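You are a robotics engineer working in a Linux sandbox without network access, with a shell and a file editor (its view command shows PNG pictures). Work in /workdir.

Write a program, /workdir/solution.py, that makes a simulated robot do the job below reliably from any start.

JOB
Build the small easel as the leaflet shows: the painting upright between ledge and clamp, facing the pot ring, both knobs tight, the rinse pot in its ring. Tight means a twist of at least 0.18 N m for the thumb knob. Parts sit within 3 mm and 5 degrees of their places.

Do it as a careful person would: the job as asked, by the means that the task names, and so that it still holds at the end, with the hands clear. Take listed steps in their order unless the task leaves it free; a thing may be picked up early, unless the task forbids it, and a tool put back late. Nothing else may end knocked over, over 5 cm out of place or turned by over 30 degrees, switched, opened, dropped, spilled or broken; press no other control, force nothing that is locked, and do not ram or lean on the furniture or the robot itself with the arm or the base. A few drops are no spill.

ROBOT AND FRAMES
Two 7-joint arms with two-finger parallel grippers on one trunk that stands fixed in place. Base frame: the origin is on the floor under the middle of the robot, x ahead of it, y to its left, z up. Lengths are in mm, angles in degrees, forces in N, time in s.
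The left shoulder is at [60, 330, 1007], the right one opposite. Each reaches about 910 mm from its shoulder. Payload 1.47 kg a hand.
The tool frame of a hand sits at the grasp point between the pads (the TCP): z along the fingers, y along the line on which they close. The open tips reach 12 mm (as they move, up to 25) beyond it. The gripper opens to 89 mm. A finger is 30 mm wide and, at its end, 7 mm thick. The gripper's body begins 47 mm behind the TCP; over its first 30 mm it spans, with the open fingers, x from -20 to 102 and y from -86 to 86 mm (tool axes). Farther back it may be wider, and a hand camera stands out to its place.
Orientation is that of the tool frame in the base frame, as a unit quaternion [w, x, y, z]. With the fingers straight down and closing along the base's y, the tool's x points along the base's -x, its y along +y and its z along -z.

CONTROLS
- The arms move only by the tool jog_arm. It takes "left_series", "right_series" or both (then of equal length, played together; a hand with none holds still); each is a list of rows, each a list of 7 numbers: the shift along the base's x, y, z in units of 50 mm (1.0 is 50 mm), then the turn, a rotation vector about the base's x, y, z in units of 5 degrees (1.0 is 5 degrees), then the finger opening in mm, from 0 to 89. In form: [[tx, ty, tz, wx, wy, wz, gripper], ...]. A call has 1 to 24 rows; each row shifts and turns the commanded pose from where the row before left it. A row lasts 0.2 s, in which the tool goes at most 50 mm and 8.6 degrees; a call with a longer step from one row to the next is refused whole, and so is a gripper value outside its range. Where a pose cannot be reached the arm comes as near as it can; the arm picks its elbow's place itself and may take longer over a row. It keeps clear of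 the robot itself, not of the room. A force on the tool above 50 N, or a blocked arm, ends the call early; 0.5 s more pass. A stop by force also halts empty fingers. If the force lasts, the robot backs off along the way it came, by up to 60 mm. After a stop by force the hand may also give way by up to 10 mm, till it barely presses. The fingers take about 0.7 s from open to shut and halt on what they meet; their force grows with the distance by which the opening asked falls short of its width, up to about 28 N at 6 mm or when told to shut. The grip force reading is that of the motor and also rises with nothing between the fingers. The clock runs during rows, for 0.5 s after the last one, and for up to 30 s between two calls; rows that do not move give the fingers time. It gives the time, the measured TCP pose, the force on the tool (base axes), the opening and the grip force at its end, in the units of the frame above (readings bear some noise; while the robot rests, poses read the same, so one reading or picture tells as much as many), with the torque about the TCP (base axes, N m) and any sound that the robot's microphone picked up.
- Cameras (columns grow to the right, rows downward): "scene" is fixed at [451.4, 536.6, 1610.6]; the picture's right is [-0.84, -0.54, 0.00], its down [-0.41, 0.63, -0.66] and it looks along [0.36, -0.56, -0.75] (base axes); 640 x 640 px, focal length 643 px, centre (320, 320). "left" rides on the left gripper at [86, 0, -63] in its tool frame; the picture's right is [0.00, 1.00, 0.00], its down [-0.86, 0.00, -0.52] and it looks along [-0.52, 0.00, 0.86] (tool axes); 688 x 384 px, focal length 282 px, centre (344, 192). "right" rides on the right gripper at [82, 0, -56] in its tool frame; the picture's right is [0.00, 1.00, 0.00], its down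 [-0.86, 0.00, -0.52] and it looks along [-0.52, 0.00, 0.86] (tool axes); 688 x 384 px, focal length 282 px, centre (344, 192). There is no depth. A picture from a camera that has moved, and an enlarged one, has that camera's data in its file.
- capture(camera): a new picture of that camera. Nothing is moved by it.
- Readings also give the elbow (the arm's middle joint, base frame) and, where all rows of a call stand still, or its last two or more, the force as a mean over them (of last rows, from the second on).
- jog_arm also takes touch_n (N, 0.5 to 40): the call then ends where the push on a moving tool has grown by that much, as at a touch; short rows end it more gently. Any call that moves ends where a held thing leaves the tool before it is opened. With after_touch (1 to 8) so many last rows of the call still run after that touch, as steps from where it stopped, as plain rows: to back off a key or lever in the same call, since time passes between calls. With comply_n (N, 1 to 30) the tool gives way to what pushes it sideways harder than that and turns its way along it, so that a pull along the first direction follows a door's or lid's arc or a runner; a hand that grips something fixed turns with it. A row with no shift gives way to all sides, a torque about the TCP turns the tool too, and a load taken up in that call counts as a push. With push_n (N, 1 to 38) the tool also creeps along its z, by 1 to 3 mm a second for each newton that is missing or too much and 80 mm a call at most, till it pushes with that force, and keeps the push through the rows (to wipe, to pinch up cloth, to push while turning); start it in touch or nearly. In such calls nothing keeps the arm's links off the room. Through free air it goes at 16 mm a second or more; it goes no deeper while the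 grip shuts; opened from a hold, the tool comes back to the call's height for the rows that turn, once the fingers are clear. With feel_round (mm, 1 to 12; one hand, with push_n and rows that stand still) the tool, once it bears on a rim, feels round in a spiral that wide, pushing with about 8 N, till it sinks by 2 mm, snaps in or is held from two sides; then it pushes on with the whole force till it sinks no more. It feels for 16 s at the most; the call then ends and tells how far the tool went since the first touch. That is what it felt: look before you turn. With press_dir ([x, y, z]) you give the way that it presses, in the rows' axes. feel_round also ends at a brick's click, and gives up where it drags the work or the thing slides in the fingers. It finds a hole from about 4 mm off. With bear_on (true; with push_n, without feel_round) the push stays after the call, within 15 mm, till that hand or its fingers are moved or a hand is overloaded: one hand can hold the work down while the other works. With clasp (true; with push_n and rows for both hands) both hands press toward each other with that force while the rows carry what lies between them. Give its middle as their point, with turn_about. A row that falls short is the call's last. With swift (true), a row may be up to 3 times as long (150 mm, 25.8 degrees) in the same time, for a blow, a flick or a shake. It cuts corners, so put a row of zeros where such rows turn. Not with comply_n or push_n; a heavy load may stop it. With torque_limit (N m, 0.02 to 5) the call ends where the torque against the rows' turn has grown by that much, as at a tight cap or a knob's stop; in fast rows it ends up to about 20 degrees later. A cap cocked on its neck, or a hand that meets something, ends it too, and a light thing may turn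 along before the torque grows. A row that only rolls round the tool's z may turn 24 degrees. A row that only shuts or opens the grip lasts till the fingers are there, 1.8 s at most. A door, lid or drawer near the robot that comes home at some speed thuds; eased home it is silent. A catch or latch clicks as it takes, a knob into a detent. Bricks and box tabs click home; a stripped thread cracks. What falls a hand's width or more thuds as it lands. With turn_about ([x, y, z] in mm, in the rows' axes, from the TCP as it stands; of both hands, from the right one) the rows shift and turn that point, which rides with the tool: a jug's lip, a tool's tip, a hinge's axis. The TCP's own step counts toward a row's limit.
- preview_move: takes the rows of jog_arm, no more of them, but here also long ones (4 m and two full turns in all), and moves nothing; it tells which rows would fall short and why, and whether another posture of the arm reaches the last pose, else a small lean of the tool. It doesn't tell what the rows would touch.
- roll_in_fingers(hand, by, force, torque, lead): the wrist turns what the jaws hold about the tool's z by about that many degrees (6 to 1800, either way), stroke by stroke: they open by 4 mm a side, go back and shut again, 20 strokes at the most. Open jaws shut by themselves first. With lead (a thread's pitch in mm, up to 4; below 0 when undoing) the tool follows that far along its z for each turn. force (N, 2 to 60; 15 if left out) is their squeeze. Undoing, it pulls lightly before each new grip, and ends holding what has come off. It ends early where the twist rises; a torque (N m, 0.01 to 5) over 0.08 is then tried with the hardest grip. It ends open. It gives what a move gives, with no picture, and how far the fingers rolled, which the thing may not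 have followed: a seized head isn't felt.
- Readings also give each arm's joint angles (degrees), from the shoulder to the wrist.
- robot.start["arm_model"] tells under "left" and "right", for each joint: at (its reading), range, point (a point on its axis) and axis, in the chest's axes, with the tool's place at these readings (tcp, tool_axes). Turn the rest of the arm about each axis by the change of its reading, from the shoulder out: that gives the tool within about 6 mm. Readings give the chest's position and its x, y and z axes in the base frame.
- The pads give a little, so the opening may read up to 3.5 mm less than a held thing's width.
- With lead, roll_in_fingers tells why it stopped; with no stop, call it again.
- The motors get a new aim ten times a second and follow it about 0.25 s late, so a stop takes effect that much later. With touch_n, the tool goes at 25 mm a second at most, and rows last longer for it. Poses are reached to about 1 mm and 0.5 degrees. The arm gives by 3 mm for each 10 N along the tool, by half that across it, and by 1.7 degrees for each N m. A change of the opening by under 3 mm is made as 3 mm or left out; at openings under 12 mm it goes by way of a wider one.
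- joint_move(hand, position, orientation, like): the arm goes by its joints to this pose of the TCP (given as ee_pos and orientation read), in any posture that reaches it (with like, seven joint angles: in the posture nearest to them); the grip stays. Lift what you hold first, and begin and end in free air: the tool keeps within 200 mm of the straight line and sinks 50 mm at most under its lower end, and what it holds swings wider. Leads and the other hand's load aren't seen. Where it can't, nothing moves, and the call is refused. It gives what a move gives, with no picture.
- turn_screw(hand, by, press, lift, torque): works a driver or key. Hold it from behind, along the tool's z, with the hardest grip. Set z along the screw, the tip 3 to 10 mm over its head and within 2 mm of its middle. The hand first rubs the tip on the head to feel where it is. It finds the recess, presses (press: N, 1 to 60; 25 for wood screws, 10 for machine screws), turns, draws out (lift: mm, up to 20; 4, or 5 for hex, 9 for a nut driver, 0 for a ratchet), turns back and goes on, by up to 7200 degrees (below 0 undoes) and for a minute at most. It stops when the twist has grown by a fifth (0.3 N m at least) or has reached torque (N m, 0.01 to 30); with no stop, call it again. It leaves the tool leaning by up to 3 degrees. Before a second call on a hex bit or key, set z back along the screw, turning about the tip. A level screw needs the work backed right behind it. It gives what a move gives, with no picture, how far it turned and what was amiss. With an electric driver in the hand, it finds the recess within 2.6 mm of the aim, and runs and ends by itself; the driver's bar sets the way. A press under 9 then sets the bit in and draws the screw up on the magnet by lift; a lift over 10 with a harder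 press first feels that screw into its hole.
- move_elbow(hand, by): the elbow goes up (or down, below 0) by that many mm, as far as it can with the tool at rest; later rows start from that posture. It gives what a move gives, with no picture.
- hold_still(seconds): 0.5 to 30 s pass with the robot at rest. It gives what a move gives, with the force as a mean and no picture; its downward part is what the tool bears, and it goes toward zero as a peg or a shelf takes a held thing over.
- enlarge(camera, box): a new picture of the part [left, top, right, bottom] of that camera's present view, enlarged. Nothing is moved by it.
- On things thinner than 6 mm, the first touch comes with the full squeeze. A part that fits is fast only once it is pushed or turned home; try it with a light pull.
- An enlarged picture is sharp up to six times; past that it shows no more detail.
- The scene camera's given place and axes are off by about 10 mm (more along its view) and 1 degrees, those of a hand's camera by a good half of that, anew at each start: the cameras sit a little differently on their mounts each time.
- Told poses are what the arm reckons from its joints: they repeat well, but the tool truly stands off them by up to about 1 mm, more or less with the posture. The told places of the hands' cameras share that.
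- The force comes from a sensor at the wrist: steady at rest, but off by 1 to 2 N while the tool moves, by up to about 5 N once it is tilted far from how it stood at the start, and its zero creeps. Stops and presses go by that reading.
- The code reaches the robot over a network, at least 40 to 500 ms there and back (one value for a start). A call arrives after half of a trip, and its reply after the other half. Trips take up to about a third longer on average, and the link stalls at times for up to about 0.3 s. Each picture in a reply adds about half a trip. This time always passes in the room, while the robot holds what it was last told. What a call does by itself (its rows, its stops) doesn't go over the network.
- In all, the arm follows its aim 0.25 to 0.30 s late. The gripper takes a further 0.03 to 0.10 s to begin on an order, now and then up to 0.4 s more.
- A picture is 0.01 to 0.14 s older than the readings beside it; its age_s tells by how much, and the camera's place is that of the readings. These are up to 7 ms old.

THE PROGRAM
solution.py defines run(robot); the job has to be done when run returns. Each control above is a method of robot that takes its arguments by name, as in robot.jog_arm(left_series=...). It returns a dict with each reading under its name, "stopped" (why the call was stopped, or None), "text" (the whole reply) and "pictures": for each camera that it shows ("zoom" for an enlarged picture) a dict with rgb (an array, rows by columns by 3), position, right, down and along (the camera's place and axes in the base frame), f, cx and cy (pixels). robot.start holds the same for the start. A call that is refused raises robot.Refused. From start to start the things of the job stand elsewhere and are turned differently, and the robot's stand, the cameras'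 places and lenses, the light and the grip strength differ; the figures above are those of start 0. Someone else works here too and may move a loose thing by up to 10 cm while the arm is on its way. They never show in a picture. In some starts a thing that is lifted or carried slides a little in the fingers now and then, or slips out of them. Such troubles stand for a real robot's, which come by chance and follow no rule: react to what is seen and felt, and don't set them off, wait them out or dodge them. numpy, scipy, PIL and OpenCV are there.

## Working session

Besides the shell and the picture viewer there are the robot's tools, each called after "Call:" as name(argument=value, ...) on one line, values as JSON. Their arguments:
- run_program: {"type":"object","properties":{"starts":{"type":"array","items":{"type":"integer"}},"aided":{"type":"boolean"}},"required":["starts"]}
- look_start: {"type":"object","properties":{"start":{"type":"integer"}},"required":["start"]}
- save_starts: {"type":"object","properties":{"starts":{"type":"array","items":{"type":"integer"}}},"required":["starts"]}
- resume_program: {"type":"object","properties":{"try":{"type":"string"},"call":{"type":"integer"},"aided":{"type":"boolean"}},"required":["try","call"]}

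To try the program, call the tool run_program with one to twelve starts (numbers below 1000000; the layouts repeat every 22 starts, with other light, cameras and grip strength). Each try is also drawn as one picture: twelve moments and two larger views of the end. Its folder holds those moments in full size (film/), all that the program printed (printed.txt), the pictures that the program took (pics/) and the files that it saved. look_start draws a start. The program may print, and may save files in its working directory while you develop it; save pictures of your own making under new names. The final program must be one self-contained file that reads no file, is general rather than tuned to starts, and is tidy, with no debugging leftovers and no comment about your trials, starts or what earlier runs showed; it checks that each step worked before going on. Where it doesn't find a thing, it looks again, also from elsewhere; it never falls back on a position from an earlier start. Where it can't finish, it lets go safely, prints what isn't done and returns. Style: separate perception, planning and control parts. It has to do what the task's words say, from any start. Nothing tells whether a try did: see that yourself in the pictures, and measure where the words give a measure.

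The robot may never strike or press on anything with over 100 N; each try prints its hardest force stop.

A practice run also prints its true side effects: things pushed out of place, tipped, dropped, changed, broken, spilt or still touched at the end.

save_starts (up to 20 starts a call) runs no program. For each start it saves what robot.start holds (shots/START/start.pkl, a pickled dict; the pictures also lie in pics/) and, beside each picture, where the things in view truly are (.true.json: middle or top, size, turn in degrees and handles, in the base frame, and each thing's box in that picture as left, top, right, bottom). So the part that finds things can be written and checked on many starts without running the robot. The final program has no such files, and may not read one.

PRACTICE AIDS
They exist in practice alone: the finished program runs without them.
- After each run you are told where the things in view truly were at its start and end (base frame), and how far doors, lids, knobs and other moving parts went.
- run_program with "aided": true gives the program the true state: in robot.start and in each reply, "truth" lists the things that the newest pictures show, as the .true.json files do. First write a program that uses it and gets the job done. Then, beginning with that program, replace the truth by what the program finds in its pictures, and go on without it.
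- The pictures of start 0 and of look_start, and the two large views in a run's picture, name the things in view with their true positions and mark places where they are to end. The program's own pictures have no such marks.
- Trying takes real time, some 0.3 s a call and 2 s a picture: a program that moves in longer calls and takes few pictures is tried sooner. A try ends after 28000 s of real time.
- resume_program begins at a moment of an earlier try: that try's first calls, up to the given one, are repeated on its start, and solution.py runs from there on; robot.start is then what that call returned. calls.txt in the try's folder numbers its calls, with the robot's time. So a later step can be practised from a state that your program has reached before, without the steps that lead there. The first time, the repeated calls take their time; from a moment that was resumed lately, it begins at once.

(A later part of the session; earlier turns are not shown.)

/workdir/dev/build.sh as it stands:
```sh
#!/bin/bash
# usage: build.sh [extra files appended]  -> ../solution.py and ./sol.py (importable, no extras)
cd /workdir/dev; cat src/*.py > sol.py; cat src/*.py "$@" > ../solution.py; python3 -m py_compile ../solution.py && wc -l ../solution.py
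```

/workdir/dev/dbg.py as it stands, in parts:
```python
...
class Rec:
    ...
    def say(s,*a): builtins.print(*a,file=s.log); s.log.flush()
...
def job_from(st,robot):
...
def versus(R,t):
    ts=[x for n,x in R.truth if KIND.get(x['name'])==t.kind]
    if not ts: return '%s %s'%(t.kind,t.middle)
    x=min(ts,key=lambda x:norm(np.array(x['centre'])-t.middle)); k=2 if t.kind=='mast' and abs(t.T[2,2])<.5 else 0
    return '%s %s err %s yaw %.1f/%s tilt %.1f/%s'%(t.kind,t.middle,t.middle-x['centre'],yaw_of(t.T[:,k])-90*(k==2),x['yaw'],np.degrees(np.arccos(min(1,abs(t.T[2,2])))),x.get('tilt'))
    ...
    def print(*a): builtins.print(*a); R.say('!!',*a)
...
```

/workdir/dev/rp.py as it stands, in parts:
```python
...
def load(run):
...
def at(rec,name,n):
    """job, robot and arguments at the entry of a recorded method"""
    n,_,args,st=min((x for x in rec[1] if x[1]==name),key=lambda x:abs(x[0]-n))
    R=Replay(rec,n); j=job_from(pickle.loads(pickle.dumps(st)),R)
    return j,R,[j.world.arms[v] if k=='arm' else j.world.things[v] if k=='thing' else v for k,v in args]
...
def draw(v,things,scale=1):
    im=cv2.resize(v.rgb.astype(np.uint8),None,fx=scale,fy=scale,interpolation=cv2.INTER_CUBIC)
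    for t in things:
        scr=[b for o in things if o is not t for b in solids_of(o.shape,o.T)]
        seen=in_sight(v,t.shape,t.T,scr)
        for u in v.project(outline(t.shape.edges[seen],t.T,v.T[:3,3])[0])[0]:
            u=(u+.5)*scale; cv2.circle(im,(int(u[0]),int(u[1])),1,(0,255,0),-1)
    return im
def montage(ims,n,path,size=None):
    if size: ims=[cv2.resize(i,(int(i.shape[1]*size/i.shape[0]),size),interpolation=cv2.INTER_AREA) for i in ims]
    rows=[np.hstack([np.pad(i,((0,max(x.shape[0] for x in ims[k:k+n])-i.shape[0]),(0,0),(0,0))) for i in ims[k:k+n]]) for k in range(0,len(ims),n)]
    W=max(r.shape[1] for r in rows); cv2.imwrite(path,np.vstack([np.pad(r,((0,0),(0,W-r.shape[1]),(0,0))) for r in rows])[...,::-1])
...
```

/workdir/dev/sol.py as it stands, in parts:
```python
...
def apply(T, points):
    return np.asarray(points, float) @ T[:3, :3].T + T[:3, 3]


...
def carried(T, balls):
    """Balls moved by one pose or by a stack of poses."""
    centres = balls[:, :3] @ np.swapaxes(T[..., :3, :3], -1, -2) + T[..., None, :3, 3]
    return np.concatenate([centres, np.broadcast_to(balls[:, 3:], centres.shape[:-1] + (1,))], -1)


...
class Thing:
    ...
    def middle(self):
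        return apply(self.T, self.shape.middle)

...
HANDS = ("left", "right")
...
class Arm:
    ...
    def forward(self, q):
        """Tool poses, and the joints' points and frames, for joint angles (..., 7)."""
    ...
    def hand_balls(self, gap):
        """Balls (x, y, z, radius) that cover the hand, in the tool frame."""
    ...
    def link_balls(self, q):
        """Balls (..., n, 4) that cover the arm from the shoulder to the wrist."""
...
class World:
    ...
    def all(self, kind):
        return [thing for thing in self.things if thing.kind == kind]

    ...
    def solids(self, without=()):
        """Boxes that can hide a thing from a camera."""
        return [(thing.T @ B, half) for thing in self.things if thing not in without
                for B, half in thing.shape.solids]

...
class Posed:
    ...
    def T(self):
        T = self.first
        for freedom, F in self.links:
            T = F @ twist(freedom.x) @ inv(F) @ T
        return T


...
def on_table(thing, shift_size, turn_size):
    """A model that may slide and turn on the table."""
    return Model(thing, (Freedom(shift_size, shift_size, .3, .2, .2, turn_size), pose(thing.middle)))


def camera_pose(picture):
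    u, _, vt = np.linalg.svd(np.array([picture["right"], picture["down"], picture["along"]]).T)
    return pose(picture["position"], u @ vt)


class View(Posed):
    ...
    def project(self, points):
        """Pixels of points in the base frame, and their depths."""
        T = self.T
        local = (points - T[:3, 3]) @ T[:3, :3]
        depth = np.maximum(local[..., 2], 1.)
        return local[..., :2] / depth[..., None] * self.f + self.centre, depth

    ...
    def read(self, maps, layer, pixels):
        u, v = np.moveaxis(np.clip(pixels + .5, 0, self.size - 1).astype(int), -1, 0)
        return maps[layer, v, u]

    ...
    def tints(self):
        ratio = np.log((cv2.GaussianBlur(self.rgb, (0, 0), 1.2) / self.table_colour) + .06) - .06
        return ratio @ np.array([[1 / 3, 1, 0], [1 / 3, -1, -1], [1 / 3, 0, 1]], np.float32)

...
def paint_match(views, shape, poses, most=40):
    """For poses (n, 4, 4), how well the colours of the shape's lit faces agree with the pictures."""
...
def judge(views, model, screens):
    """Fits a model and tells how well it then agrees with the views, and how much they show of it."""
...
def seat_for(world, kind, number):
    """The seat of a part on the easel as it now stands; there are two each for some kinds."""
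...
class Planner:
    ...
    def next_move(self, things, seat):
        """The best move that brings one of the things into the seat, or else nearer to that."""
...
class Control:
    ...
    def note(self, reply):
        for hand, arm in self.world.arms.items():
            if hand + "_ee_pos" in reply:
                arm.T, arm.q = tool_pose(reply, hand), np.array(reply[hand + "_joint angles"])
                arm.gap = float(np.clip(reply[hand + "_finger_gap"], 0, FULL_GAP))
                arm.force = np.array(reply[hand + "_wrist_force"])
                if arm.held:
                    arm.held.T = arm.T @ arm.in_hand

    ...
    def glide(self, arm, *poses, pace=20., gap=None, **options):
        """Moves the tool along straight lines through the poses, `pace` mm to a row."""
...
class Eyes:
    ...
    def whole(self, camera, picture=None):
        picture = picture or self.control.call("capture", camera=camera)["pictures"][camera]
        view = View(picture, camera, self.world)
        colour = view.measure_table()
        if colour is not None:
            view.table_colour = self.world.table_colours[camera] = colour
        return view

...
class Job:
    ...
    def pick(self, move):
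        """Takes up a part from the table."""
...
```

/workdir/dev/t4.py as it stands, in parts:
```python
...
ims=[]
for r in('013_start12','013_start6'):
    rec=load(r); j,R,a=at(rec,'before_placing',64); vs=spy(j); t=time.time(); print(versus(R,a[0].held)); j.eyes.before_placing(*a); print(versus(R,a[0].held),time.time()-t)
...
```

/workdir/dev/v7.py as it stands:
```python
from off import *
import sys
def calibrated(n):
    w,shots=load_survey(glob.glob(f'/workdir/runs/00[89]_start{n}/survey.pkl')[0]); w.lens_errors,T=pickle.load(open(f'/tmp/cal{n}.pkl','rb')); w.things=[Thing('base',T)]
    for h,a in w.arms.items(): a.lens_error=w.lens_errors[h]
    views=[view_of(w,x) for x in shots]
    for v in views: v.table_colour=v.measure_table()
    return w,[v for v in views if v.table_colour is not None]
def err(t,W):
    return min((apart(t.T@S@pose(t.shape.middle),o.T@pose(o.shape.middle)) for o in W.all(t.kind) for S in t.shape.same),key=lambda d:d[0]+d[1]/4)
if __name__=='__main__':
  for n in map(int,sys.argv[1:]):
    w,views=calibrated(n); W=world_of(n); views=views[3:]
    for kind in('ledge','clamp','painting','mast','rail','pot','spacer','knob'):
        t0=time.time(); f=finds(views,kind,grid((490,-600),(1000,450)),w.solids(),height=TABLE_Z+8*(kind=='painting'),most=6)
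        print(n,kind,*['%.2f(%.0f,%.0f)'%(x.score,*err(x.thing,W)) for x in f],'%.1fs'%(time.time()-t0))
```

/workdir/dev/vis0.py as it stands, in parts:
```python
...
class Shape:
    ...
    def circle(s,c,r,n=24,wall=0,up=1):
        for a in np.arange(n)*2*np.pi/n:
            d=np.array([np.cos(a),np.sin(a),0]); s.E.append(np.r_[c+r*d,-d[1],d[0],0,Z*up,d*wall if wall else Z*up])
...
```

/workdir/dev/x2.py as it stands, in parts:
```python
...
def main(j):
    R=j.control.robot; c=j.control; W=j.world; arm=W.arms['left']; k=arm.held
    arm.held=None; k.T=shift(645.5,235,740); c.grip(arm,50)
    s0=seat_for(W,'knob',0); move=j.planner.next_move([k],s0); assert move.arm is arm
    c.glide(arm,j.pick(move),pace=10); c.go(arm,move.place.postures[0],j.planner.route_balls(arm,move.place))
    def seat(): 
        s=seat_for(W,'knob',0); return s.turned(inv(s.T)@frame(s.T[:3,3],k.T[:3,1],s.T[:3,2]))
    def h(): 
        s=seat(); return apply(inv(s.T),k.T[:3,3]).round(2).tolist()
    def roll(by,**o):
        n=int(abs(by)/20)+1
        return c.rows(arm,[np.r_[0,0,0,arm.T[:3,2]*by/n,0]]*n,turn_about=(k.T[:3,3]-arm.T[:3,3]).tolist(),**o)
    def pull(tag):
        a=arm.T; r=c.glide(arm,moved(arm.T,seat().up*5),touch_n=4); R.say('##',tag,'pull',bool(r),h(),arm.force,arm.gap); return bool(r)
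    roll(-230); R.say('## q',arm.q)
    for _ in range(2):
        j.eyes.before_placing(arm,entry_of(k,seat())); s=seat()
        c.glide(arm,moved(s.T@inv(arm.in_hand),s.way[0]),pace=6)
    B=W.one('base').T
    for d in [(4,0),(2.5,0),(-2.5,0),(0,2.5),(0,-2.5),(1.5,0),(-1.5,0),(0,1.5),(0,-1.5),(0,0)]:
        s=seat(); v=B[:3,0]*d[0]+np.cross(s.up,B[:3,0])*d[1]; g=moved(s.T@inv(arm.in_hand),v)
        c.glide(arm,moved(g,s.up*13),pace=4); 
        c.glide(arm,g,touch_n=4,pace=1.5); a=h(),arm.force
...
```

```bash
cd /workdir/runs; d=$(ls -d 0* | tail -1); echo $d; cat $d/log.txt | cut -c1-230
```

```text
016_start0
  279 jog_a l (1, [0.0, 0.0, 0.0, 0.0, 0.0, 0.0, 50.0])   t=532 p [624.6, 13.2, 1066.1] F [0.9, -0.1, 0.2] g 49.9  
# next_move left [645.5 235.  749. ] cost 1.6 table False hook None toolz [0.0, -0.0, -1.0] -> [0.08, -0.17, -0.98] cpu 1.2
  280 joint l [ 15.  24.   2.  78.   4.  70. -95.] dq1 t=536 p [655.2, 131.7, 1029.0] F [0.8, 0.0, 0.4] g 49.9  
  281 joint l [ 8. 33.  2. 96. -1. 51. 10.] dq0 t=539 p [645.2, 234.5, 823.6] F [0.3, 0.4, 0.1] g 49.9  
  282 jog_a l (1, [0.0, 0.0, 0.0, 0.0, 0.0, 0.0, 51.0])   t=540 p [645.3, 234.4, 823.9] F [0.2, 0.4, 0.1] g 49.9  
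  283 capture left
  284 capture scene
# before_pick knob [645.6 235.  748.9] err [-0.4  0.  -0.1] yaw 0.0/-103.0 tilt 0.0/0 cpu 0.8
  285 jog_a l (3, [0.2, 0.6, -27.7, 0.0, 0.1, 0.1, 51.0]) touch_n=8   t=544 p [645.9, 235.4, 796.3] F [0.2, 0.2, 0.3] g 49.9  
  286 jog_a l (2, [-0.3, -0.4, -27.6, 0.0, 0.1, 0.1, 51.0]) touch_n=8   t=546 p [645.6, 235.1, 768.7] F [0.5, 0.0, -0.2] g 49.9  
  287 jog_a l (1, [0.0, 0.0, 0.0, 0.0, 0.0, 0.0, 0.0])   t=548 p [645.4, 235.2, 768.8] F [0.1, 0.3, 0.1] g 0.0  
  288 jog_a l (1, [0.0, 0.0, 0.0, 0.0, 0.0, 0.0, 51.0])   t=549 p [645.3, 235.2, 768.7] F [0.1, 0.3, -0.1] g 50.7  
  289 jog_a l (7, [0.2, -0.2, 55.0, 0.1, -0.1, -0.3, 51.0])   t=552 p [645.2, 235.5, 824.3] F [0.4, 0.0, 0.0] g 50.7  
Traceback (most recent call last):
  File "solution.py", line 2233, in run
    try: (OPT.get('main') or Job.run)(j)
         ~~~~~~~~~~~~~~~~~~~~~~~~~~~~^^^
  File "solution.py", line 2242, in main
    c.glide(arm,j.pick(move),pace=10); c.go(arm,move.place.postures[0],j.planner.route_balls(arm,move.place))
                ~~~~~~^^^^^^
  File "solution.py", line 1969, in pick
    raise Trouble(f"the {thing.kind} could not be gripped")
<run_path>.Trouble: the knob could not be gripped

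END t=552 cpu 3 mem 225
```

```bash
cd /workdir/dev; python3 - <<'E'
s=open('x2.py').read()
s=s.replace("""    s0=seat_for(W,'knob',0); move=j.planner.next_move([k],s0); assert move.arm is arm
    c.glide(arm,j.pick(move),pace=10); c.go""","""    s0=seat_for(W,'knob',0)
    for _ in range(4):
        move=j.planner.next_move([k],s0); assert move.arm is arm
        try: up=j.pick(move); break
        except Trouble as e: R.say('!!',e)
    c.glide(arm,up,pace=10); c.go""").replace("roll(-230); R.say","roll(min(0,arm.q[6]-100)); R.say")
open('x2.py','w').write(s)
E
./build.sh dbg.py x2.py
```

```text
2273 ../solution.py
```

Call:
resume_program(try="014_start0", call=278, aided=true)

```text
start 0: the program ran to its end; ended at 676 s after 91 calls; force stops 0; side effects: mast knob2 is still touched; picture: runs/017_start0/film.png
truly, at the start (base frame, mm): easel base middle [721.0, -96.0, 769.0], turned -83.0 degrees; easel mast middle [709.0, 83.0, 748.0], turned -94.0 degrees; spacer block middle [592.0, 213.0, 753.0], turned -94.0 degrees; easel mast middle [659.0, -267.0, 748.0], turned -91.0 degrees; spacer block middle [527.0, 209.0, 753.0], turned -88.0 degrees; canvas ledge middle [670.0, 155.0, 750.0], turned 0.0 degrees; balloon painting middle [929.0, -385.0, 813.0], turned -110.0 degrees; canvas clamp middle [645.0, -334.0, 750.0], turned 5.0 degrees; head rail middle [700.0, -462.0, 747.0], turned 2.0 degrees; rinse pot middle [741.0, 288.0, 765.0], turned -65.0 degrees; thumb knob middle [716.0, 224.0, 749.0], turned -81.0 degrees; thumb knob middle [645.0, 235.0, 749.0], turned -103.0 degrees
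truly, at the end (base frame, mm): easel base middle [605.0, -80.0, 769.0], turned 25.0 degrees; easel mast middle [537.0, -65.0, 889.0], turned -155.0 degrees; spacer block middle [544.0, -80.0, 807.0], turned -65.0 degrees; easel mast middle [637.0, -19.0, 892.0], turned -65.0 degrees; spacer block middle [643.0, -33.0, 807.0], turned -65.0 degrees; canvas ledge middle [596.0, -59.0, 832.0], turned 25.0 degrees; balloon painting middle [593.0, -56.0, 901.0], turned 25.0 degrees; canvas clamp middle [584.0, -36.0, 967.0], turned 25.0 degrees; head rail middle [577.0, -22.0, 1003.0], turned 25.0 degrees; rinse pot middle [741.0, 288.0, 765.0], turned -65.0 degrees; thumb knob middle [716.0, 224.0, 749.0], turned -81.0 degrees; thumb knob middle [626.0, 4.0, 1025.0], turned 95.0 degrees; canvas stand middle [914.0, -380.0, 760.0], turned -109.0 degrees; leaflet middle [960.0, 208.0, 873.0], turned -90.0 degrees
```

```bash
cd /workdir/runs; d=$(ls -d 0* | tail -1); echo $d; grep -E "^(#|!!|END|Trace|.*Error)" $d/log.txt | cut -c1-230; tail -30 $d/log.txt | cut -c1-250
```

```text
017_start0
# next_move left [645.5 235.  749. ] cost 1.6 table False hook None toolz [0.0, -0.0, -1.0] -> [0.08, -0.17, -0.98] cpu 1.3
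# before_pick knob [645.6 234.9 748.9] err [-0.4 -0.1 -0.1] yaw 0.0/-103.0 tilt 0.0/0 cpu 0.8
!! the knob could not be gripped
# next_move left [645.6 234.9 748.9] cost 1.6 table False hook None toolz [0.0, 0.0, -1.0] -> [0.08, -0.17, -0.98] cpu 1.0
# before_pick knob [597.2 269.5 749. ] err [-0.8  0.5 -0. ] yaw -0.0/-103.0 tilt 0.0/0 cpu 0.9
!! the knob lies elsewhere
# next_move left [597.2 269.5 749. ] cost 1.6 table False hook None toolz [0.0, -0.0, -1.0] -> [0.08, -0.17, -0.98] cpu 1.0
# before_pick knob [597.9 268.6 748.9] err [-0.1 -0.4 -0.1] yaw 0.0/-103.0 tilt 0.0/0 cpu 0.8
## q [27.8 29.1 -1.6 63.7  7.8 78.7 98. ]
# before_placing knob [ 624.8    9.3 1046.7] err [-0.2 -0.7 -0.3] yaw 72.1/-30.0 tilt 10.0/11 | bas:0.91/195 cla:0.94/258 led:1.00/217 pai:0.91/121 mas:0.82/104 rai:0.95/262 mas:0.89/109 spa:1.00/22 spa:1.00/19 kno:0.71/76 cpu 1.2
# before_placing knob [ 624.9    9.4 1047.1] err [-0.1 -0.6  0.1] yaw 72.1/-30.0 tilt 10.2/11 | bas:0.93/195 cla:0.91/259 led:1.00/218 pai:0.89/121 mas:0.80/111 rai:0.94/262 mas:0.84/107 spa:0.95/21 spa:1.00/19 kno:0.72/76 cpu 1.1
## (4, 0) ([2.37, -3.09, 7.79], array([ 0.8, -0.3,  0.9])) pushed [2.56, -3.31, 7.71] [0.5 0.1 4.3] 28.9
## (4, 0) pull False [2.83, -3.33, 8.54] [ 0.9 -0.3  0. ] 28.9
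## (2.5, 0) ([1.67, -1.91, 7.79], array([0.9, 0. , 1. ])) pushed [1.69, -1.54, 7.66] [0.6 0.6 5.5] 28.9
## (2.5, 0) pull False [1.41, -1.26, 8.17] [ 1.  -0.1 -0.1] 28.9
## (-2.5, 0) ([-2.19, 1.18, 8.06], array([0.4, 0.3, 0.8])) pushed [-2.21, 1.24, 7.89] [0.3 0.9 4.4] 28.9
## (-2.5, 0) pull False [-1.25, 1.84, 8.79] [ 0.8 -0.2 -0.2] 28.9
## (0, 2.5) ([1.34, 1.65, 8.03], array([ 0.5, -0.1,  0.7])) pushed [0.84, 0.84, 7.82] [0.6 0.9 4.9] 28.9
## (0, 2.5) pull False [1.59, 2.03, 8.6] [ 0.6 -0.2 -0.1] 28.9
## (0, -2.5) ([-1.6, -2.38, 7.98], array([0.6, 0.1, 0.8])) pushed [-1.98, -2.61, 7.81] [0.3 0.6 4.8] 28.9
## (0, -2.5) pull False [-1.95, -1.62, 9.8] [0.8 0.  0.2] 28.9
## (1.5, 0) ([0.41, -1.14, 8.03], array([0.8, 0.2, 0.8])) pushed [1.11, -1.73, 7.68] [0.5 0.8 4.6] 28.9
## (1.5, 0) pull False [0.19, -1.12, 8.69] [ 0.9  0.1 -0.3] 28.9
## (-1.5, 0) ([-0.28, 0.37, 4.89], array([0.8, 0.2, 0.6])) pushed [-0.77, 0.24, 4.81] [-0.2  1.1  5.1] 28.9
## (-1.5, 0) pull False [-0.73, 0.82, 5.11] [ 1.2 -0.9 -1.8] 28.9
## (0, 1.5) ([0.23, 1.29, 8.16], array([ 0.8, -0.2,  1.3])) pushed [0.98, 0.35, 7.88] [0.5 0.4 4.7] 28.9
## (0, 1.5) pull False [1.44, 1.55, 9.22] [ 0.6 -0.2 -0.1] 28.9
## (0, -1.5) ([-1.6, -1.69, 8.1], array([ 0.7, -0.1,  0.3])) pushed [-1.22, -1.86, 8.04] [0.4 0.5 4.8] 28.9
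## (0, -1.5) pull False [-2.08, -1.0, 8.33] [ 1.  -0.2 -0.2] 28.9
## (0, 0) ([0.09, -0.44, 5.01], array([ 1. , -0.2,  0.9])) pushed [0.37, -0.32, 4.97] [0.2 0.4 5.1] 28.9
## (0, 0) pull False [0.25, -0.28, 5.05] [ 1.  -0.6 -1. ] 28.9
## rolled 45 [1.04, -0.01, 4.71] [-0.2  0.5  3.3] 28.5 [23.  29.4  5.5 67.6  5.3 74.5 53.5]
## 0 pull False [0.99, -0.02, 5.1] [ 0.8 -0.7 -2.5] 28.5
## rolled 90 [0.16, 0.55, 4.45] [1.  1.1 3.5] 28.5 [18.6 30.2 12.4 66.8  1.7 75.1 10.4]
## 1 pull False [-0.44, 0.96, 4.88] [ 1.8 -0.3 -3.5] 28.5
## rolled 135 [1.03, 0.1, 4.17] [1.1 0.6 4. ] 28.5 [ 14.9  32.4  19.2  63.9  -3.   77.4 -32.3]
## 2 pull False [0.29, -0.51, 4.59] [ 1.8 -0.3 -2.5] 28.5
## rolled 180 [-0.14, 0.74, 4.13] [0.7 1.1 3.9] 27.7 [ 11.7  33.1  25.6  64.1  -8.7  77.7 -73.9]
## 3 pull False [0.08, 0.01, 4.82] [ 1.6 -0.5 -2.4] 27.7
## rolled 225 [0.04, 1.09, 3.92] [0.6 0.2 4. ] 27.7 [   7.2   32.9   32.7   66.6  -13.4   76.1 -116.4]
## 4 pull False [0.37, 0.3, 5.07] [ 1.2 -1.  -1.6] 27.7
# before_placing knob [ 625.7    4.1 1023.6] err [-0.3  0.1 -1.4] yaw -153.3/95.0 tilt 9.8/10 | bas:0.84/162 cla:0.95/181 led:0.99/115 pai:0.85/78 mas:0.68/73 rai:0.82/182 mas:0.94/41 spa:0.95/21 spa:1.00/19 kno:0.52/50 cpu 0.8
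END t=674 cpu 10 mem 259
  352 jog_a l (4, [-0.1, -1.0, -5.0, -0.1, -0.3, 0.0, 0.0]) touch_n=4   t=653 p [625.3, 9.9, 1042.4] F [0.7, -0.5, 0.3] g 28.9 STOP stopped in row 4 (left hand): the force on the tool changed by as much as was asked; the commanded pose now li 
  353 jog_a l (3, [0.0, 0.0, 0.0, 3.2, -8.8, -44.0, 0.0]) turn_about=[1.8329411697571913, -6.289880244521127, -28.55097553244434] push_n=4   t=654 p [626.5, 9.4, 1042.2] F [-0.2, 0.5, 3.3] g 28.5  
## rolled 45 [1.04, -0.01, 4.71] [-0.2  0.5  3.3] 28.5 [23.  29.4  5.5 67.6  5.3 74.5 53.5]
  354 jog_a l (1, [-0.4, 0.9, 4.9, 0.0, 0.0, 0.0, 0.0]) touch_n=4   t=656 p [626.5, 9.4, 1042.6] F [0.8, -0.7, -2.5] g 28.5  
## 0 pull False [0.99, -0.02, 5.1] [ 0.8 -0.7 -2.5] 28.5
  355 jog_a l (4, [0.1, -1.4, -5.0, 0.1, 1.1, -0.2, 0.0]) touch_n=4   t=657 p [625.6, 9.2, 1042.2] F [0.7, 0.0, 0.5] g 28.5 STOP stopped in row 4 (left hand): the force on the tool changed by as much as was asked; the commanded pose now li 
  356 jog_a l (3, [0.0, 0.0, 0.0, 2.6, -8.8, -44.1, 0.0]) turn_about=[1.1052235466947877, -5.912700302398294, -28.668779651779687] push_n=4   t=659 p [626.1, 8.9, 1042.0] F [1.0, 1.1, 3.5] g 28.5  
## rolled 90 [0.16, 0.55, 4.45] [1.  1.1 3.5] 28.5 [18.6 30.2 12.4 66.8  1.7 75.1 10.4]
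  357 jog_a l (1, [-0.4, 0.9, 4.9, 0.0, 0.0, 0.0, 0.0]) touch_n=4   t=660 p [625.8, 9.5, 1042.3] F [1.8, -0.3, -3.5] g 28.5  
## 1 pull False [-0.44, 0.96, 4.88] [ 1.8 -0.3 -3.5] 28.5
  358 jog_a l (4, [0.8, -2.7, -4.5, 1.6, 0.6, -0.0, 0.0]) touch_n=4   t=662 p [626.4, 6.2, 1042.6] F [0.7, 0.3, 0.9] g 28.5 STOP stopped in row 4 (left hand): the force on the tool changed by as much as was asked; the commanded pose now li 
  359 jog_a l (3, [0.0, 0.0, 0.0, 1.9, -7.5, -44.3, 0.0]) turn_about=[0.6973736289539829, -4.609595525601244, -28.919643320560567] push_n=4   t=664 p [626.4, 6.8, 1042.1] F [1.1, 0.6, 4.0] g 28.5  
## rolled 135 [1.03, 0.1, 4.17] [1.1 0.6 4. ] 28.5 [ 14.9  32.4  19.2  63.9  -3.   77.4 -32.3]
  360 jog_a l (1, [-0.4, 0.9, 4.9, 0.0, 0.0, 0.0, 0.0]) touch_n=4   t=665 p [625.6, 7.1, 1042.4] F [1.8, -0.3, -2.5] g 28.5  
## 2 pull False [0.29, -0.51, 4.59] [ 1.8 -0.3 -2.5] 28.5
  361 jog_a l (4, [0.2, -1.1, -4.5, 1.6, -0.9, 0.3, 0.0]) touch_n=4   t=667 p [625.5, 6.6, 1042.2] F [0.3, 0.2, 2.8] g 27.7  
  362 jog_a l (3, [0.0, 0.0, 0.0, 2.4, -6.8, -44.4, 0.0]) turn_about=[1.3379494747071021, -3.8646398397443757, -29.006118678455323] push_n=4   t=668 p [625.7, 6.8, 1042.0] F [0.7, 1.1, 3.9] g 27.7  
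## rolled 180 [-0.14, 0.74, 4.13] [0.7 1.1 3.9] 27.7 [ 11.7  33.1  25.6  64.1  -8.7  77.7 -73.9]
  363 jog_a l (1, [-0.4, 0.9, 4.9, 0.0, 0.0, 0.0, 0.0]) touch_n=4   t=669 p [624.9, 7.0, 1042.6] F [1.6, -0.5, -2.4] g 27.7  
## 3 pull False [0.08, 0.01, 4.82] [ 1.6 -0.5 -2.4] 27.7
  364 jog_a l (4, [-0.3, -1.1, -4.8, 0.6, -1.3, 0.3, 0.0]) touch_n=4   t=671 p [623.6, 6.7, 1041.9] F [0.7, 0.0, 0.3] g 27.7 STOP stopped in row 4 (left hand): the force on the tool changed by as much as was asked; the commanded pose now li 
  365 jog_a l (3, [0.0, 0.0, 0.0, 3.6, -6.3, -44.4, 0.0]) turn_about=[2.6290703875515646, -3.580687980865096, -28.954224789440218] push_n=4   t=673 p [624.4, 6.1, 1041.8] F [0.6, 0.2, 4.0] g 27.7  
## rolled 225 [0.04, 1.09, 3.92] [0.6 0.2 4. ] 27.7 [   7.2   32.9   32.7   66.6  -13.4   76.1 -116.4]
  366 jog_a l (1, [-0.4, 0.9, 4.9, 0.0, 0.0, 0.0, 0.0]) touch_n=4   t=674 p [623.9, 6.9, 1042.8] F [1.2, -1.0, -1.6] g 27.7  
## 4 pull False [0.37, 0.3, 5.07] [ 1.2 -1.  -1.6] 27.7
  367 capture left
  368 enlarge right
  369 enlarge scene
# before_placing knob [ 625.7    4.1 1023.6] err [-0.3  0.1 -1.4] yaw -153.3/95.0 tilt 9.8/10 | bas:0.84/162 cla:0.95/181 led:0.99/115 pai:0.85/78 mas:0.68/73 rai:0.82/182 mas:0.94/41 spa:0.95/21 spa:1.00/19 kno:0.52/50 cpu 0.8
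END t=674 cpu 10 mem 259
```

```bash
cd /workdir/dev
export OMP_NUM_THREADS=1 OPENBLAS_NUM_THREADS=1; ./build.sh dbg.py; cat > t6.py <<'E'
from rp import *
ims=[]
for r,n in(('014_start1',50),('014_start7',310),('014_start13',312)):
    rec=load(r); j,R,a=at(rec,'before_pick',n); t=a[1]
    vs=[j.eyes.whole(a[0].name),j.eyes.whole('scene')]
    print(r,versus(R,t))
    for sub in ([vs[0]],[vs[1]],vs):
        m=on_table(t,4,4); f=judge(sub,m,j.world.solids(without=[t])); print('  q %.2f share %.2f support %.2f seen %d paint %.2f'%(f.quality,f.share,m.support,m.seen,paint_match(sub,t.shape,m.T[None])[0]),sub[0].table_colour)
    for v in vs:
        sk=t.shape.skin; P=apply(t.T,sk[:,:3]); lit=(sk[:,3:6]@t.T[2,:3]>.4); px=v.project(P[lit])[0]; print(v.read(v.tints()[None],0,px).round(2).tolist())
        c=v.project(t.middle[None])[0][0].astype(int); h=130 if v.camera!='scene' else 50
        im=draw(v,[t],3); ims.append(im[max(0,3*(c[1]-h)):3*(c[1]+h),max(0,3*(c[0]-h)):3*(c[0]+h)])
montage(ims,4,'/tmp/a.png',480)
E
python3 t6.py
```

```text
2236 ../solution.py
014_start1 mast [684.1  59.4 748.5] err [-0.9  1.4  0.5] yaw -92.6/-92.0 tilt 89.9/90
  q 0.64 share 0.29 support 1.00 seen 56 paint 0.51 [182. 136.  84.]
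  q 0.19 share 0.48 support 0.50 seen 94 paint 0.14 [189. 137.  84.]
  q 0.38 share 0.83 support 0.69 seen 162 paint 0.32 [182. 136.  84.]
[[0.1899999976158142, -0.009999999776482582, 0.009999999776482582], [0.20999999344348907, -0.019999999552965164, 0.03999999910593033], [0.20999999344348907, -0.019999999552965164, 0.03999999910593033], [0.18000000715255737, -0.009999999776482582, 0.029999999329447746], [0.10000000149011612, 0.029999999329447746, -0.05000000074505806], [-1.0800000429153442, 0.28999999165534973, -1.5499999523162842], [-0.7300000190734863, 0.23999999463558197, -1.100000023841858], [-0.15000000596046448, 0.10000000149011612, -0.28999999165534973], [0.09000000357627869, 0.019999999552965164, -0.05999999865889549]]
[[0.17000000178813934, -0.009999999776482582, -0.0], [0.3799999952316284, -0.25, 0.38999998569488525], [0.5899999737739563, -0.2800000011920929, 0.4399999976158142], [0.6399999856948853, -0.3100000023841858, 0.46000000834465027], [0.6399999856948853, -0.3100000023841858, 0.46000000834465027], [0.6200000047683716, -0.28999999165534973, 0.4399999976158142], [0.5899999737739563, -0.2800000011920929, 0.4399999976158142], [0.47999998927116394, -0.25999999046325684, 0.4099999964237213], [-1.850000023841858, 0.25999999046325684, -0.05999999865889549]]
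014_start7 pot [785.2 289.8 765. ] err [1.2 0.8 0. ] yaw -9.0/-77.0 tilt 0.0/0
  q 0.23 share 0.75 support 0.79 seen 79 paint 0.03 [171. 135.  99.]
  q 0.37 share 0.31 support 0.84 seen 33 paint 0.30 [155. 117.  77.]
  q 0.24 share 1.00 support 0.78 seen 106 paint 0.03 [171. 135.  99.]
[[-1.2400000095367432, 0.029999999329447746, -0.009999999776482582], [-1.190000057220459, 0.07000000029802322, 0.0], [-0.8299999833106995, 0.09000000357627869, -0.10999999940395355], [-1.1100000143051147, 0.1599999964237213, -0.20000000298023224], [-1.2799999713897705, 0.17000000178813934, -0.1899999976158142], [-1.3899999856948853, 0.1899999976158142, -0.23000000417232513], [-1.4800000190734863, 0.25, -0.25], [-1.2999999523162842, 0.20000000298023224, -0.20000000298023224], [-1.25, 0.18000000715255737, -0.1899999976158142], [-1.559999942779541, 0.2199999988079071, -0.1899999976158142], [-2.299999952316284, 0.4099999964237213, -0.1599999964237213], [-1.2100000381469727, 0.05000000074505806, 0.029999999329447746]]
[[0.5, -0.25, 0.3700000047683716], [0.4399999976158142, -0.23999999463558197, 0.3499999940395355], [0.4099999964237213, -0.23000000417232513, 0.3400000035762787], [0.33000001311302185, -0.1899999976158142, 0.30000001192092896], [-0.6700000166893005, -0.07000000029802322, 0.14000000059604645], [-0.8299999833106995, -0.05999999865889549, 0.11999999731779099], [-0.8199999928474426, -0.03999999910593033, 0.11999999731779099], [-0.5600000023841858, -0.07000000029802322, 0.11999999731779099], [0.28999999165534973, -0.18000000715255737, 0.2800000011920929], [0.3400000035762787, -0.20000000298023224, 0.3100000023841858], [0.3100000023841858, -0.20999999344348907, 0.3199999928474426], [0.5400000214576721, -0.25999999046325684, 0.3700000047683716]]
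014_start13 pot [761.4 247.2 765.3] err [0.4 1.2 0.3] yaw -5.0/-128.0 tilt 0.0/0
  q 0.24 share 0.71 support 0.81 seen 75 paint 0.03 [157.  136.  111.5]
  q 0.30 share 0.47 support 0.97 seen 50 paint 0.07 [177. 133.  97.]
  q 0.23 share 1.18 support 0.73 seen 125 paint 0.04 [157.  136.  111.5]
[[-1.659999966621399, 0.14000000059604645, -0.03999999910593033], [-1.559999942779541, 0.10999999940395355, -0.009999999776482582], [-1.3300000429153442, 0.12999999523162842, 0.0], [-1.159999966621399, 0.1899999976158142, -0.10000000149011612], [-1.409999966621399, 0.23999999463558197, -0.23999999463558197], [-1.5499999523162842, 0.25999999046325684, -0.25999999046325684], [-1.4299999475479126, 0.28999999165534973, -0.25], [-1.4900000095367432, 0.27000001072883606, -0.2800000011920929], [-1.440000057220459, 0.28999999165534973, -0.3499999940395355], [-1.4800000190734863, 0.28999999165534973, -0.25999999046325684], [-1.1799999475479126, 0.09000000357627869, -0.03999999910593033], [-1.2599999904632568, 0.09000000357627869, -0.07000000029802322]]
[[0.28999999165534973, -0.1899999976158142, 0.23999999463558197], [0.23999999463558197, -0.18000000715255737, 0.23000000417232513], [-0.3199999928474426, -0.11999999731779099, 0.20000000298023224], [-1.7999999523162842, 0.20000000298023224, -0.09000000357627869], [-1.2699999809265137, 0.05000000074505806, 0.05000000074505806], [-0.9100000262260437, -0.029999999329447746, 0.07999999821186066], [-0.8299999833106995, -0.029999999329447746, 0.07000000029802322], [-0.6600000262260437, -0.029999999329447746, 0.05000000074505806], [-0.6100000143051147, -0.019999999552965164, 0.05999999865889549], [0.23000000417232513, -0.1599999964237213, 0.20999999344348907], [0.33000001311302185, -0.1899999976158142, 0.23999999463558197], [0.3199999928474426, -0.1899999976158142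, 0.23999999463558197]]
```

View /tmp/a.png

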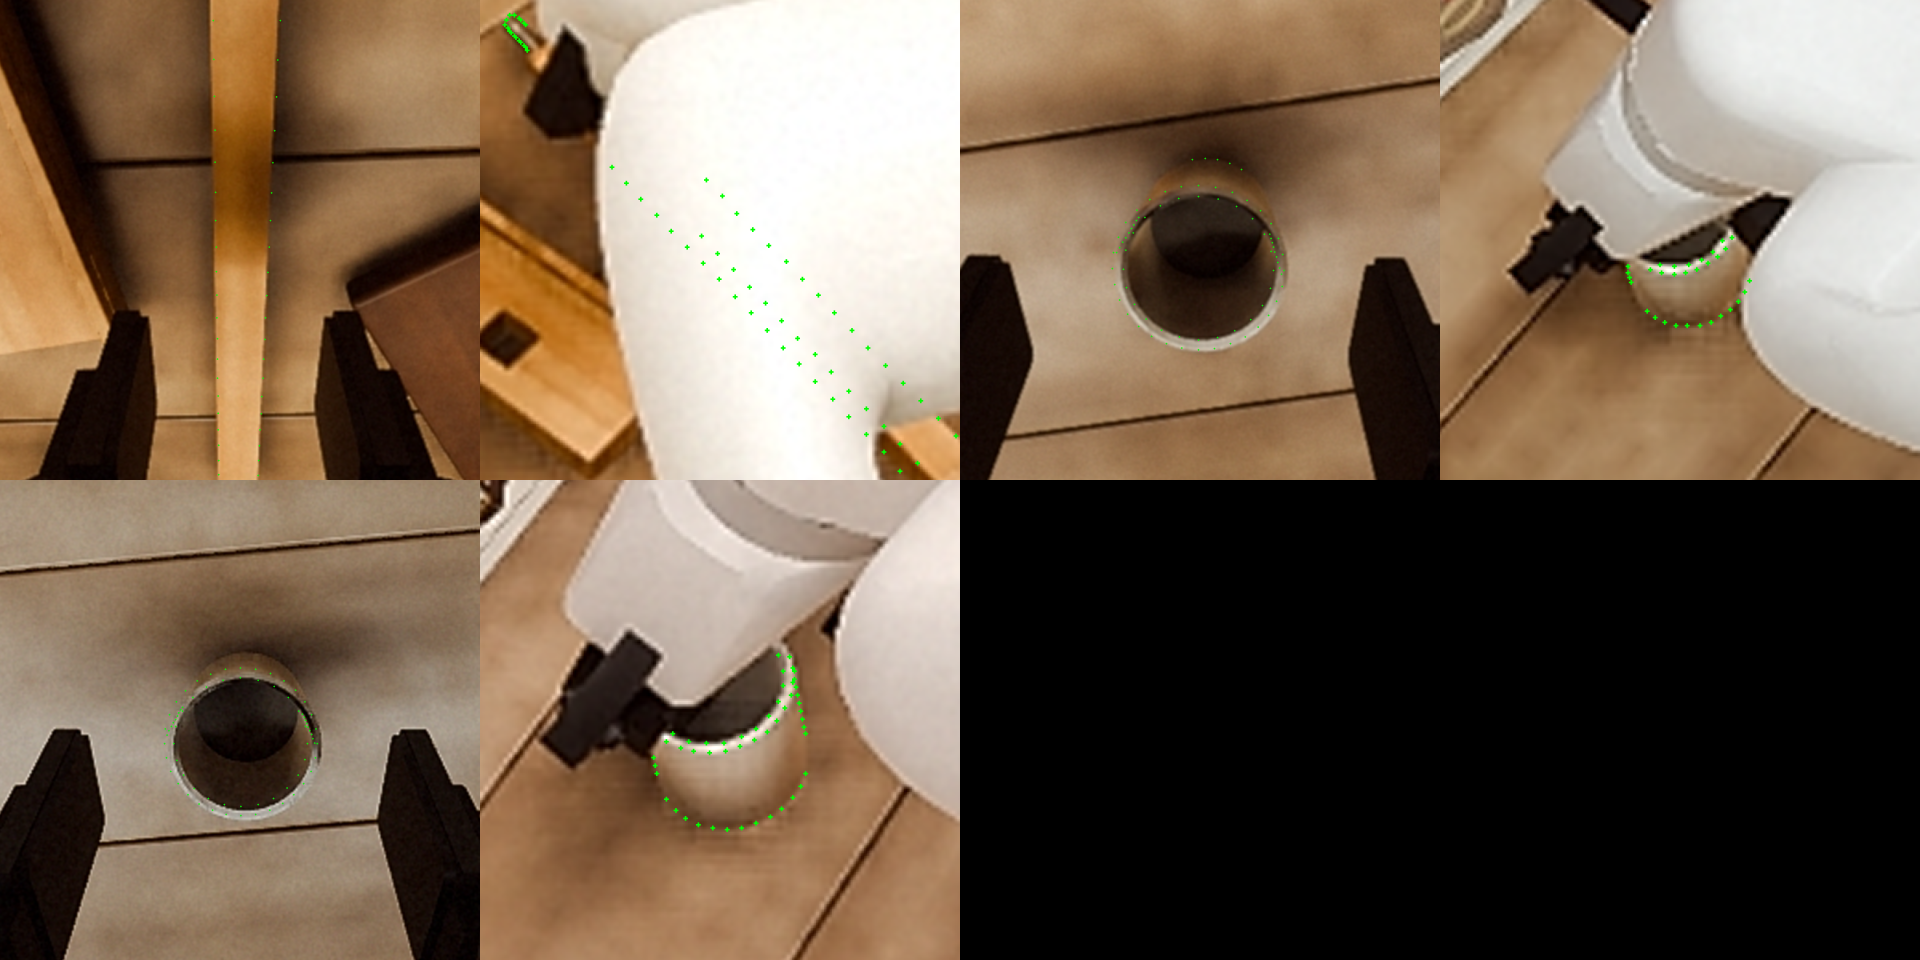

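```bash
cd /workdir/dev; export OMP_NUM_THREADS=1 OPENBLAS_NUM_THREADS=1; cat v9.py; cat > t7.py <<'E'
from rp import *
ims=[]
for r,n in(('014_start1',50),('014_start1',82),('014_start7',310),('014_start13',200),('014_start0',100),('014_start0',180)):
    rec=load(r); j,R,a=at(rec,'before_pick',n); t=a[1]
    vs=[j.eyes.whole(a[0].name),j.eyes.whole('scene')]; v=vs[1]; im=v.rgb.astype(np.uint8).copy()
    for arm in j.world.arms.values():
        b=np.vstack([arm.link_balls(arm.q),carried(arm.T,arm.hand_balls(arm.gap))]); b=b[b[:,3]>20]
        px,d=v.project(b[:,:3])
        for p,z,x in zip(px,d,b): 
            if z>50: cv2.circle(im,(int(p[0]),int(p[1])),int(x[3]*v.f/z),(255,0,0),1)
    ims.append(im); print(v.T[:3,3])
montage(ims,3,'/tmp/a.png',600)
E
python3 t7.py
```

```text
from v7 import *
import resource
for n in map(int,sys.argv[1:]):
    w,views=calibrated(n); W=world_of(n); views=views[3:]; out=[]; t0=time.time()
    f=search(views,['leaflet'],grid((780,-100),(1200,400),16),w.things); w.things+=f; lf=[(t.T[:2,3],round(yaw_of(t.T[:,0])),round(t.quality,2)) for t in f]; t1=time.time()
    for kinds in(['ledge','clamp','painting'],['mast','mast','rail','pot'],['spacer','spacer','knob','knob']):
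        f=search(views,kinds,grid((490,-600),(1000,450)),w.things); w.things+=f
        out+=['%s %.2f(%.0f,%.0f)'%(t.kind[:3],t.quality,*err(t,W)) for t in f]
    print(n,len(w.things),len(views),*out,lf,find_table_edge(views),'%.0fs %.0fs'%(t1-t0,time.time()-t1),resource.getrusage(0).ru_maxrss//1024)
[ 128.5  480.5 1703.4]
[ 128.5  480.5 1703.4]
[ 179.6  754.3 2294.6]
[ 366.2  651.2 1733.7]
[ 465.7  540.3 1609.4]
[ 465.7  540.3 1609.4]
```

View /tmp/a.png

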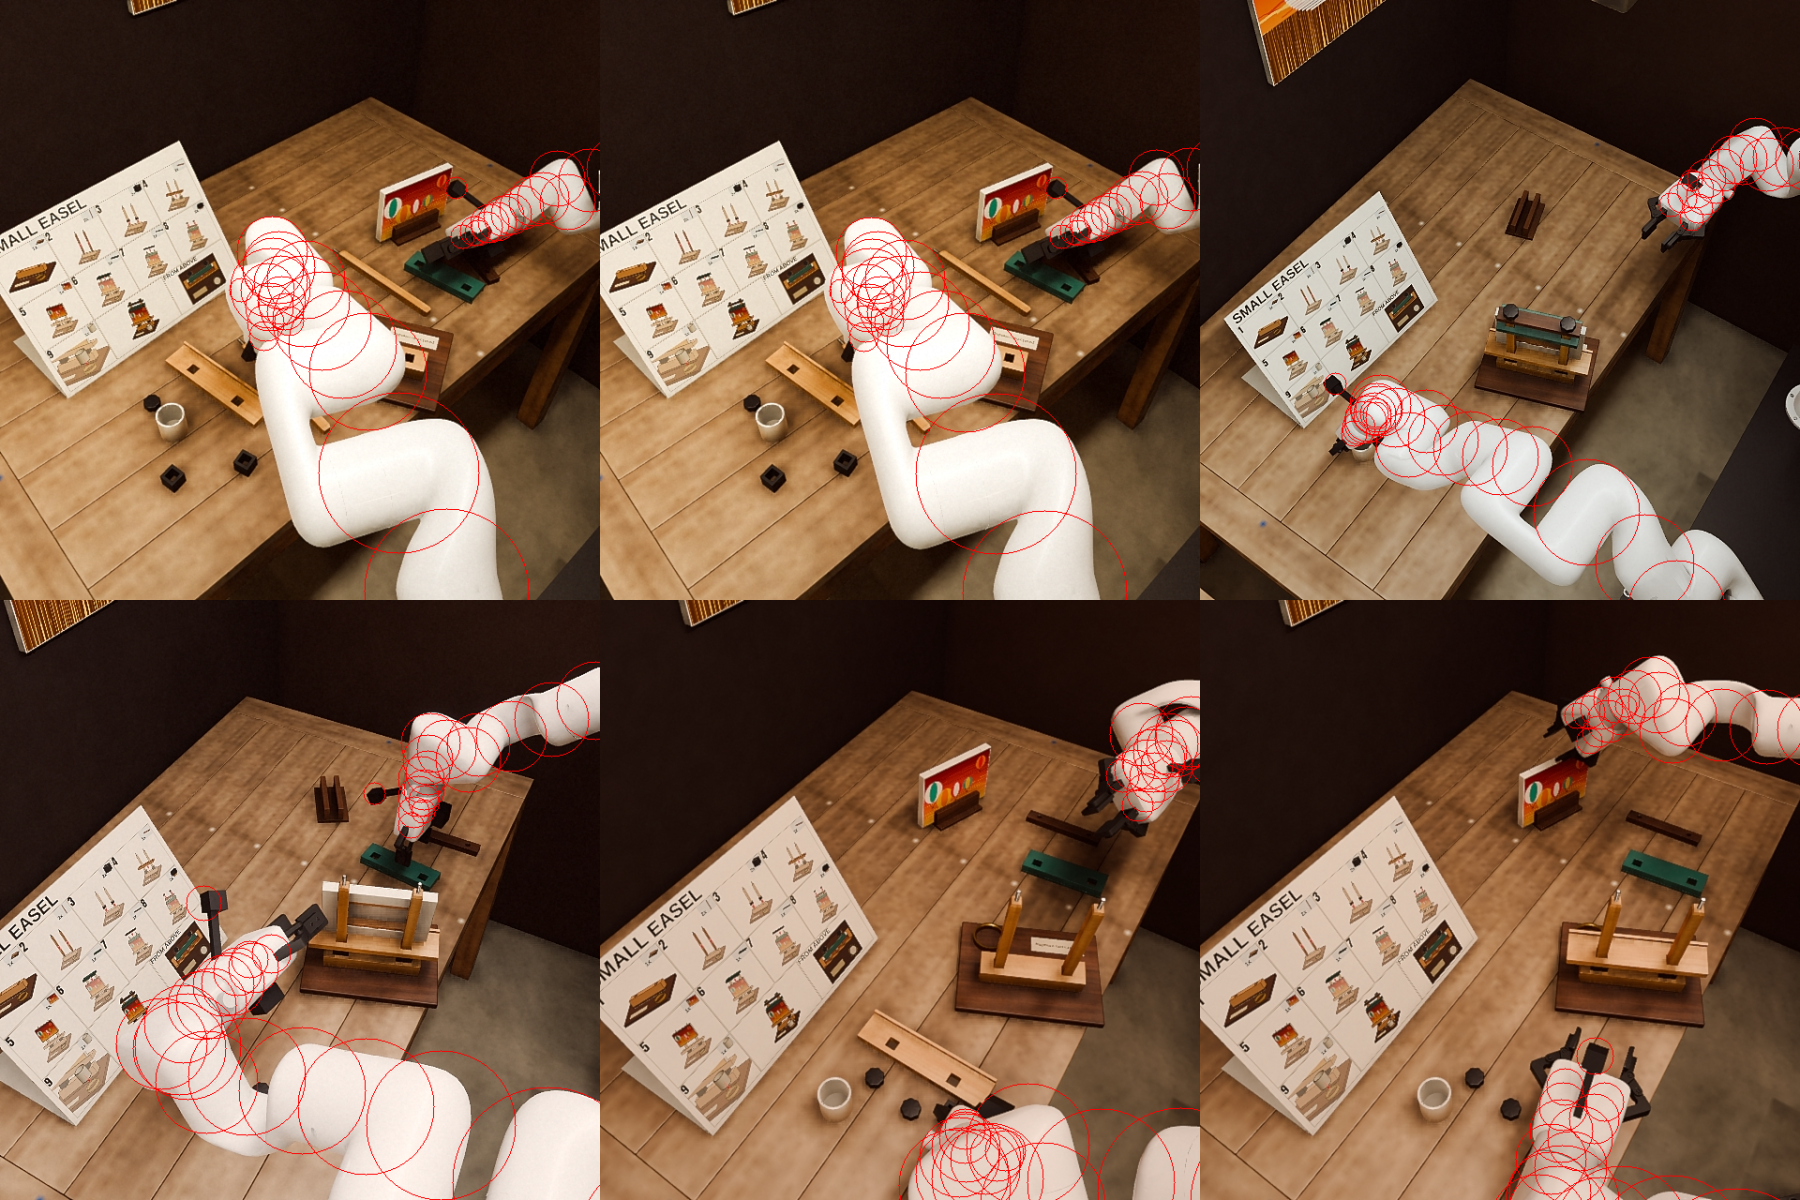

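```bash
cd /workdir/dev; export OMP_NUM_THREADS=1 OPENBLAS_NUM_THREADS=1; cat > t8.py <<'E'
from rp import *
data=[]
for r in('014_start1','014_start7','014_start13','014_start0','013_start12','013_start6'):
    rec=load(r); st=[x for x in rec[1] if x[1]=='before_pick'][0]; j=job_from(st[3],None); q={}
    for n in sorted(rec[0]):
        name,k,d=rec[0][n]
        for h in HANDS:
            if h+'_joint angles' in d: q[h]=np.array(d[h+'_joint angles'])
        if name=='capture' and k['camera']=='scene':
            im=cv2.imread(rec[2][n,'scene'])[...,::-1].astype(np.float32); p={**d['pictures']['scene'],'rgb':im}
            im=cv2.GaussianBlur(im,(0,0),1); white=(im[...,2]/(im[...,0]+1)>.68)&(im.mean(2)>105)
            C=camera_pose(p)@j.world.lens_errors['scene']
            data.append((white,C,p['f'],{h:j.world.arms[h].forward(q[h])[1:] for h in HANDS}))
print(len(data))
rows=[]
for h in HANDS:
    ims=[]
    for f,zr in((1,(-80,300)),(2,(-150,90)),(3,(-90,400)),(4,(-140,90)),(5,(-90,200))):
        g=np.mgrid[-170:171:6,-170:171:6,zr[0]:zr[1]:6]; P=g.reshape(3,-1).T.astype(float); hit=np.zeros(len(P)); cnt=np.zeros(len(P))
        for white,C,F,arms in data:
            pts,fr=arms[h]; L=(P@fr[f].T+pts[f]-C[:3,3])@C[:3,:3]; u=(L[:,:2]/np.maximum(L[:,2:],1)*F+320).astype(int)
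            ok=(L[:,2]>50)&((u>=0)&(u<640)).all(1); cnt+=ok; hit[ok]+=white[u[ok,1],u[ok,0]]
        S=(hit/(cnt+.3)).reshape(g.shape[1:])
        for ax in(0,1):
            im=(np.clip((S.max(ax).T[::-1]-.6)/.35,0,1)*255).astype(np.uint8); im=cv2.cvtColor(cv2.resize(im,None,fx=3,fy=3,interpolation=0),8)
            for x in(-100,-50,0,50,100): im[:,int((x+173)/2)]=(255,0,0) if x==0 else (0,120,255)
            for z in range(-100,400,50):
                y=int(im.shape[0]-(z-zr[0]+3)/2)
                if 0<=y<im.shape[0]: im[y]=(255,0,0) if z==0 else (0,120,255)
            cv2.putText(im,'%s f%d %s'%(h[0],f,'yx'[ax]),(2,12),0,.45,(0,255,0)); ims.append(np.pad(im,((0,4),(0,4),(0,0)),constant_values=60))
    rows+=ims
montage(rows,10,'/tmp/a.png')
E
python3 t8.py
```

```text
122
```

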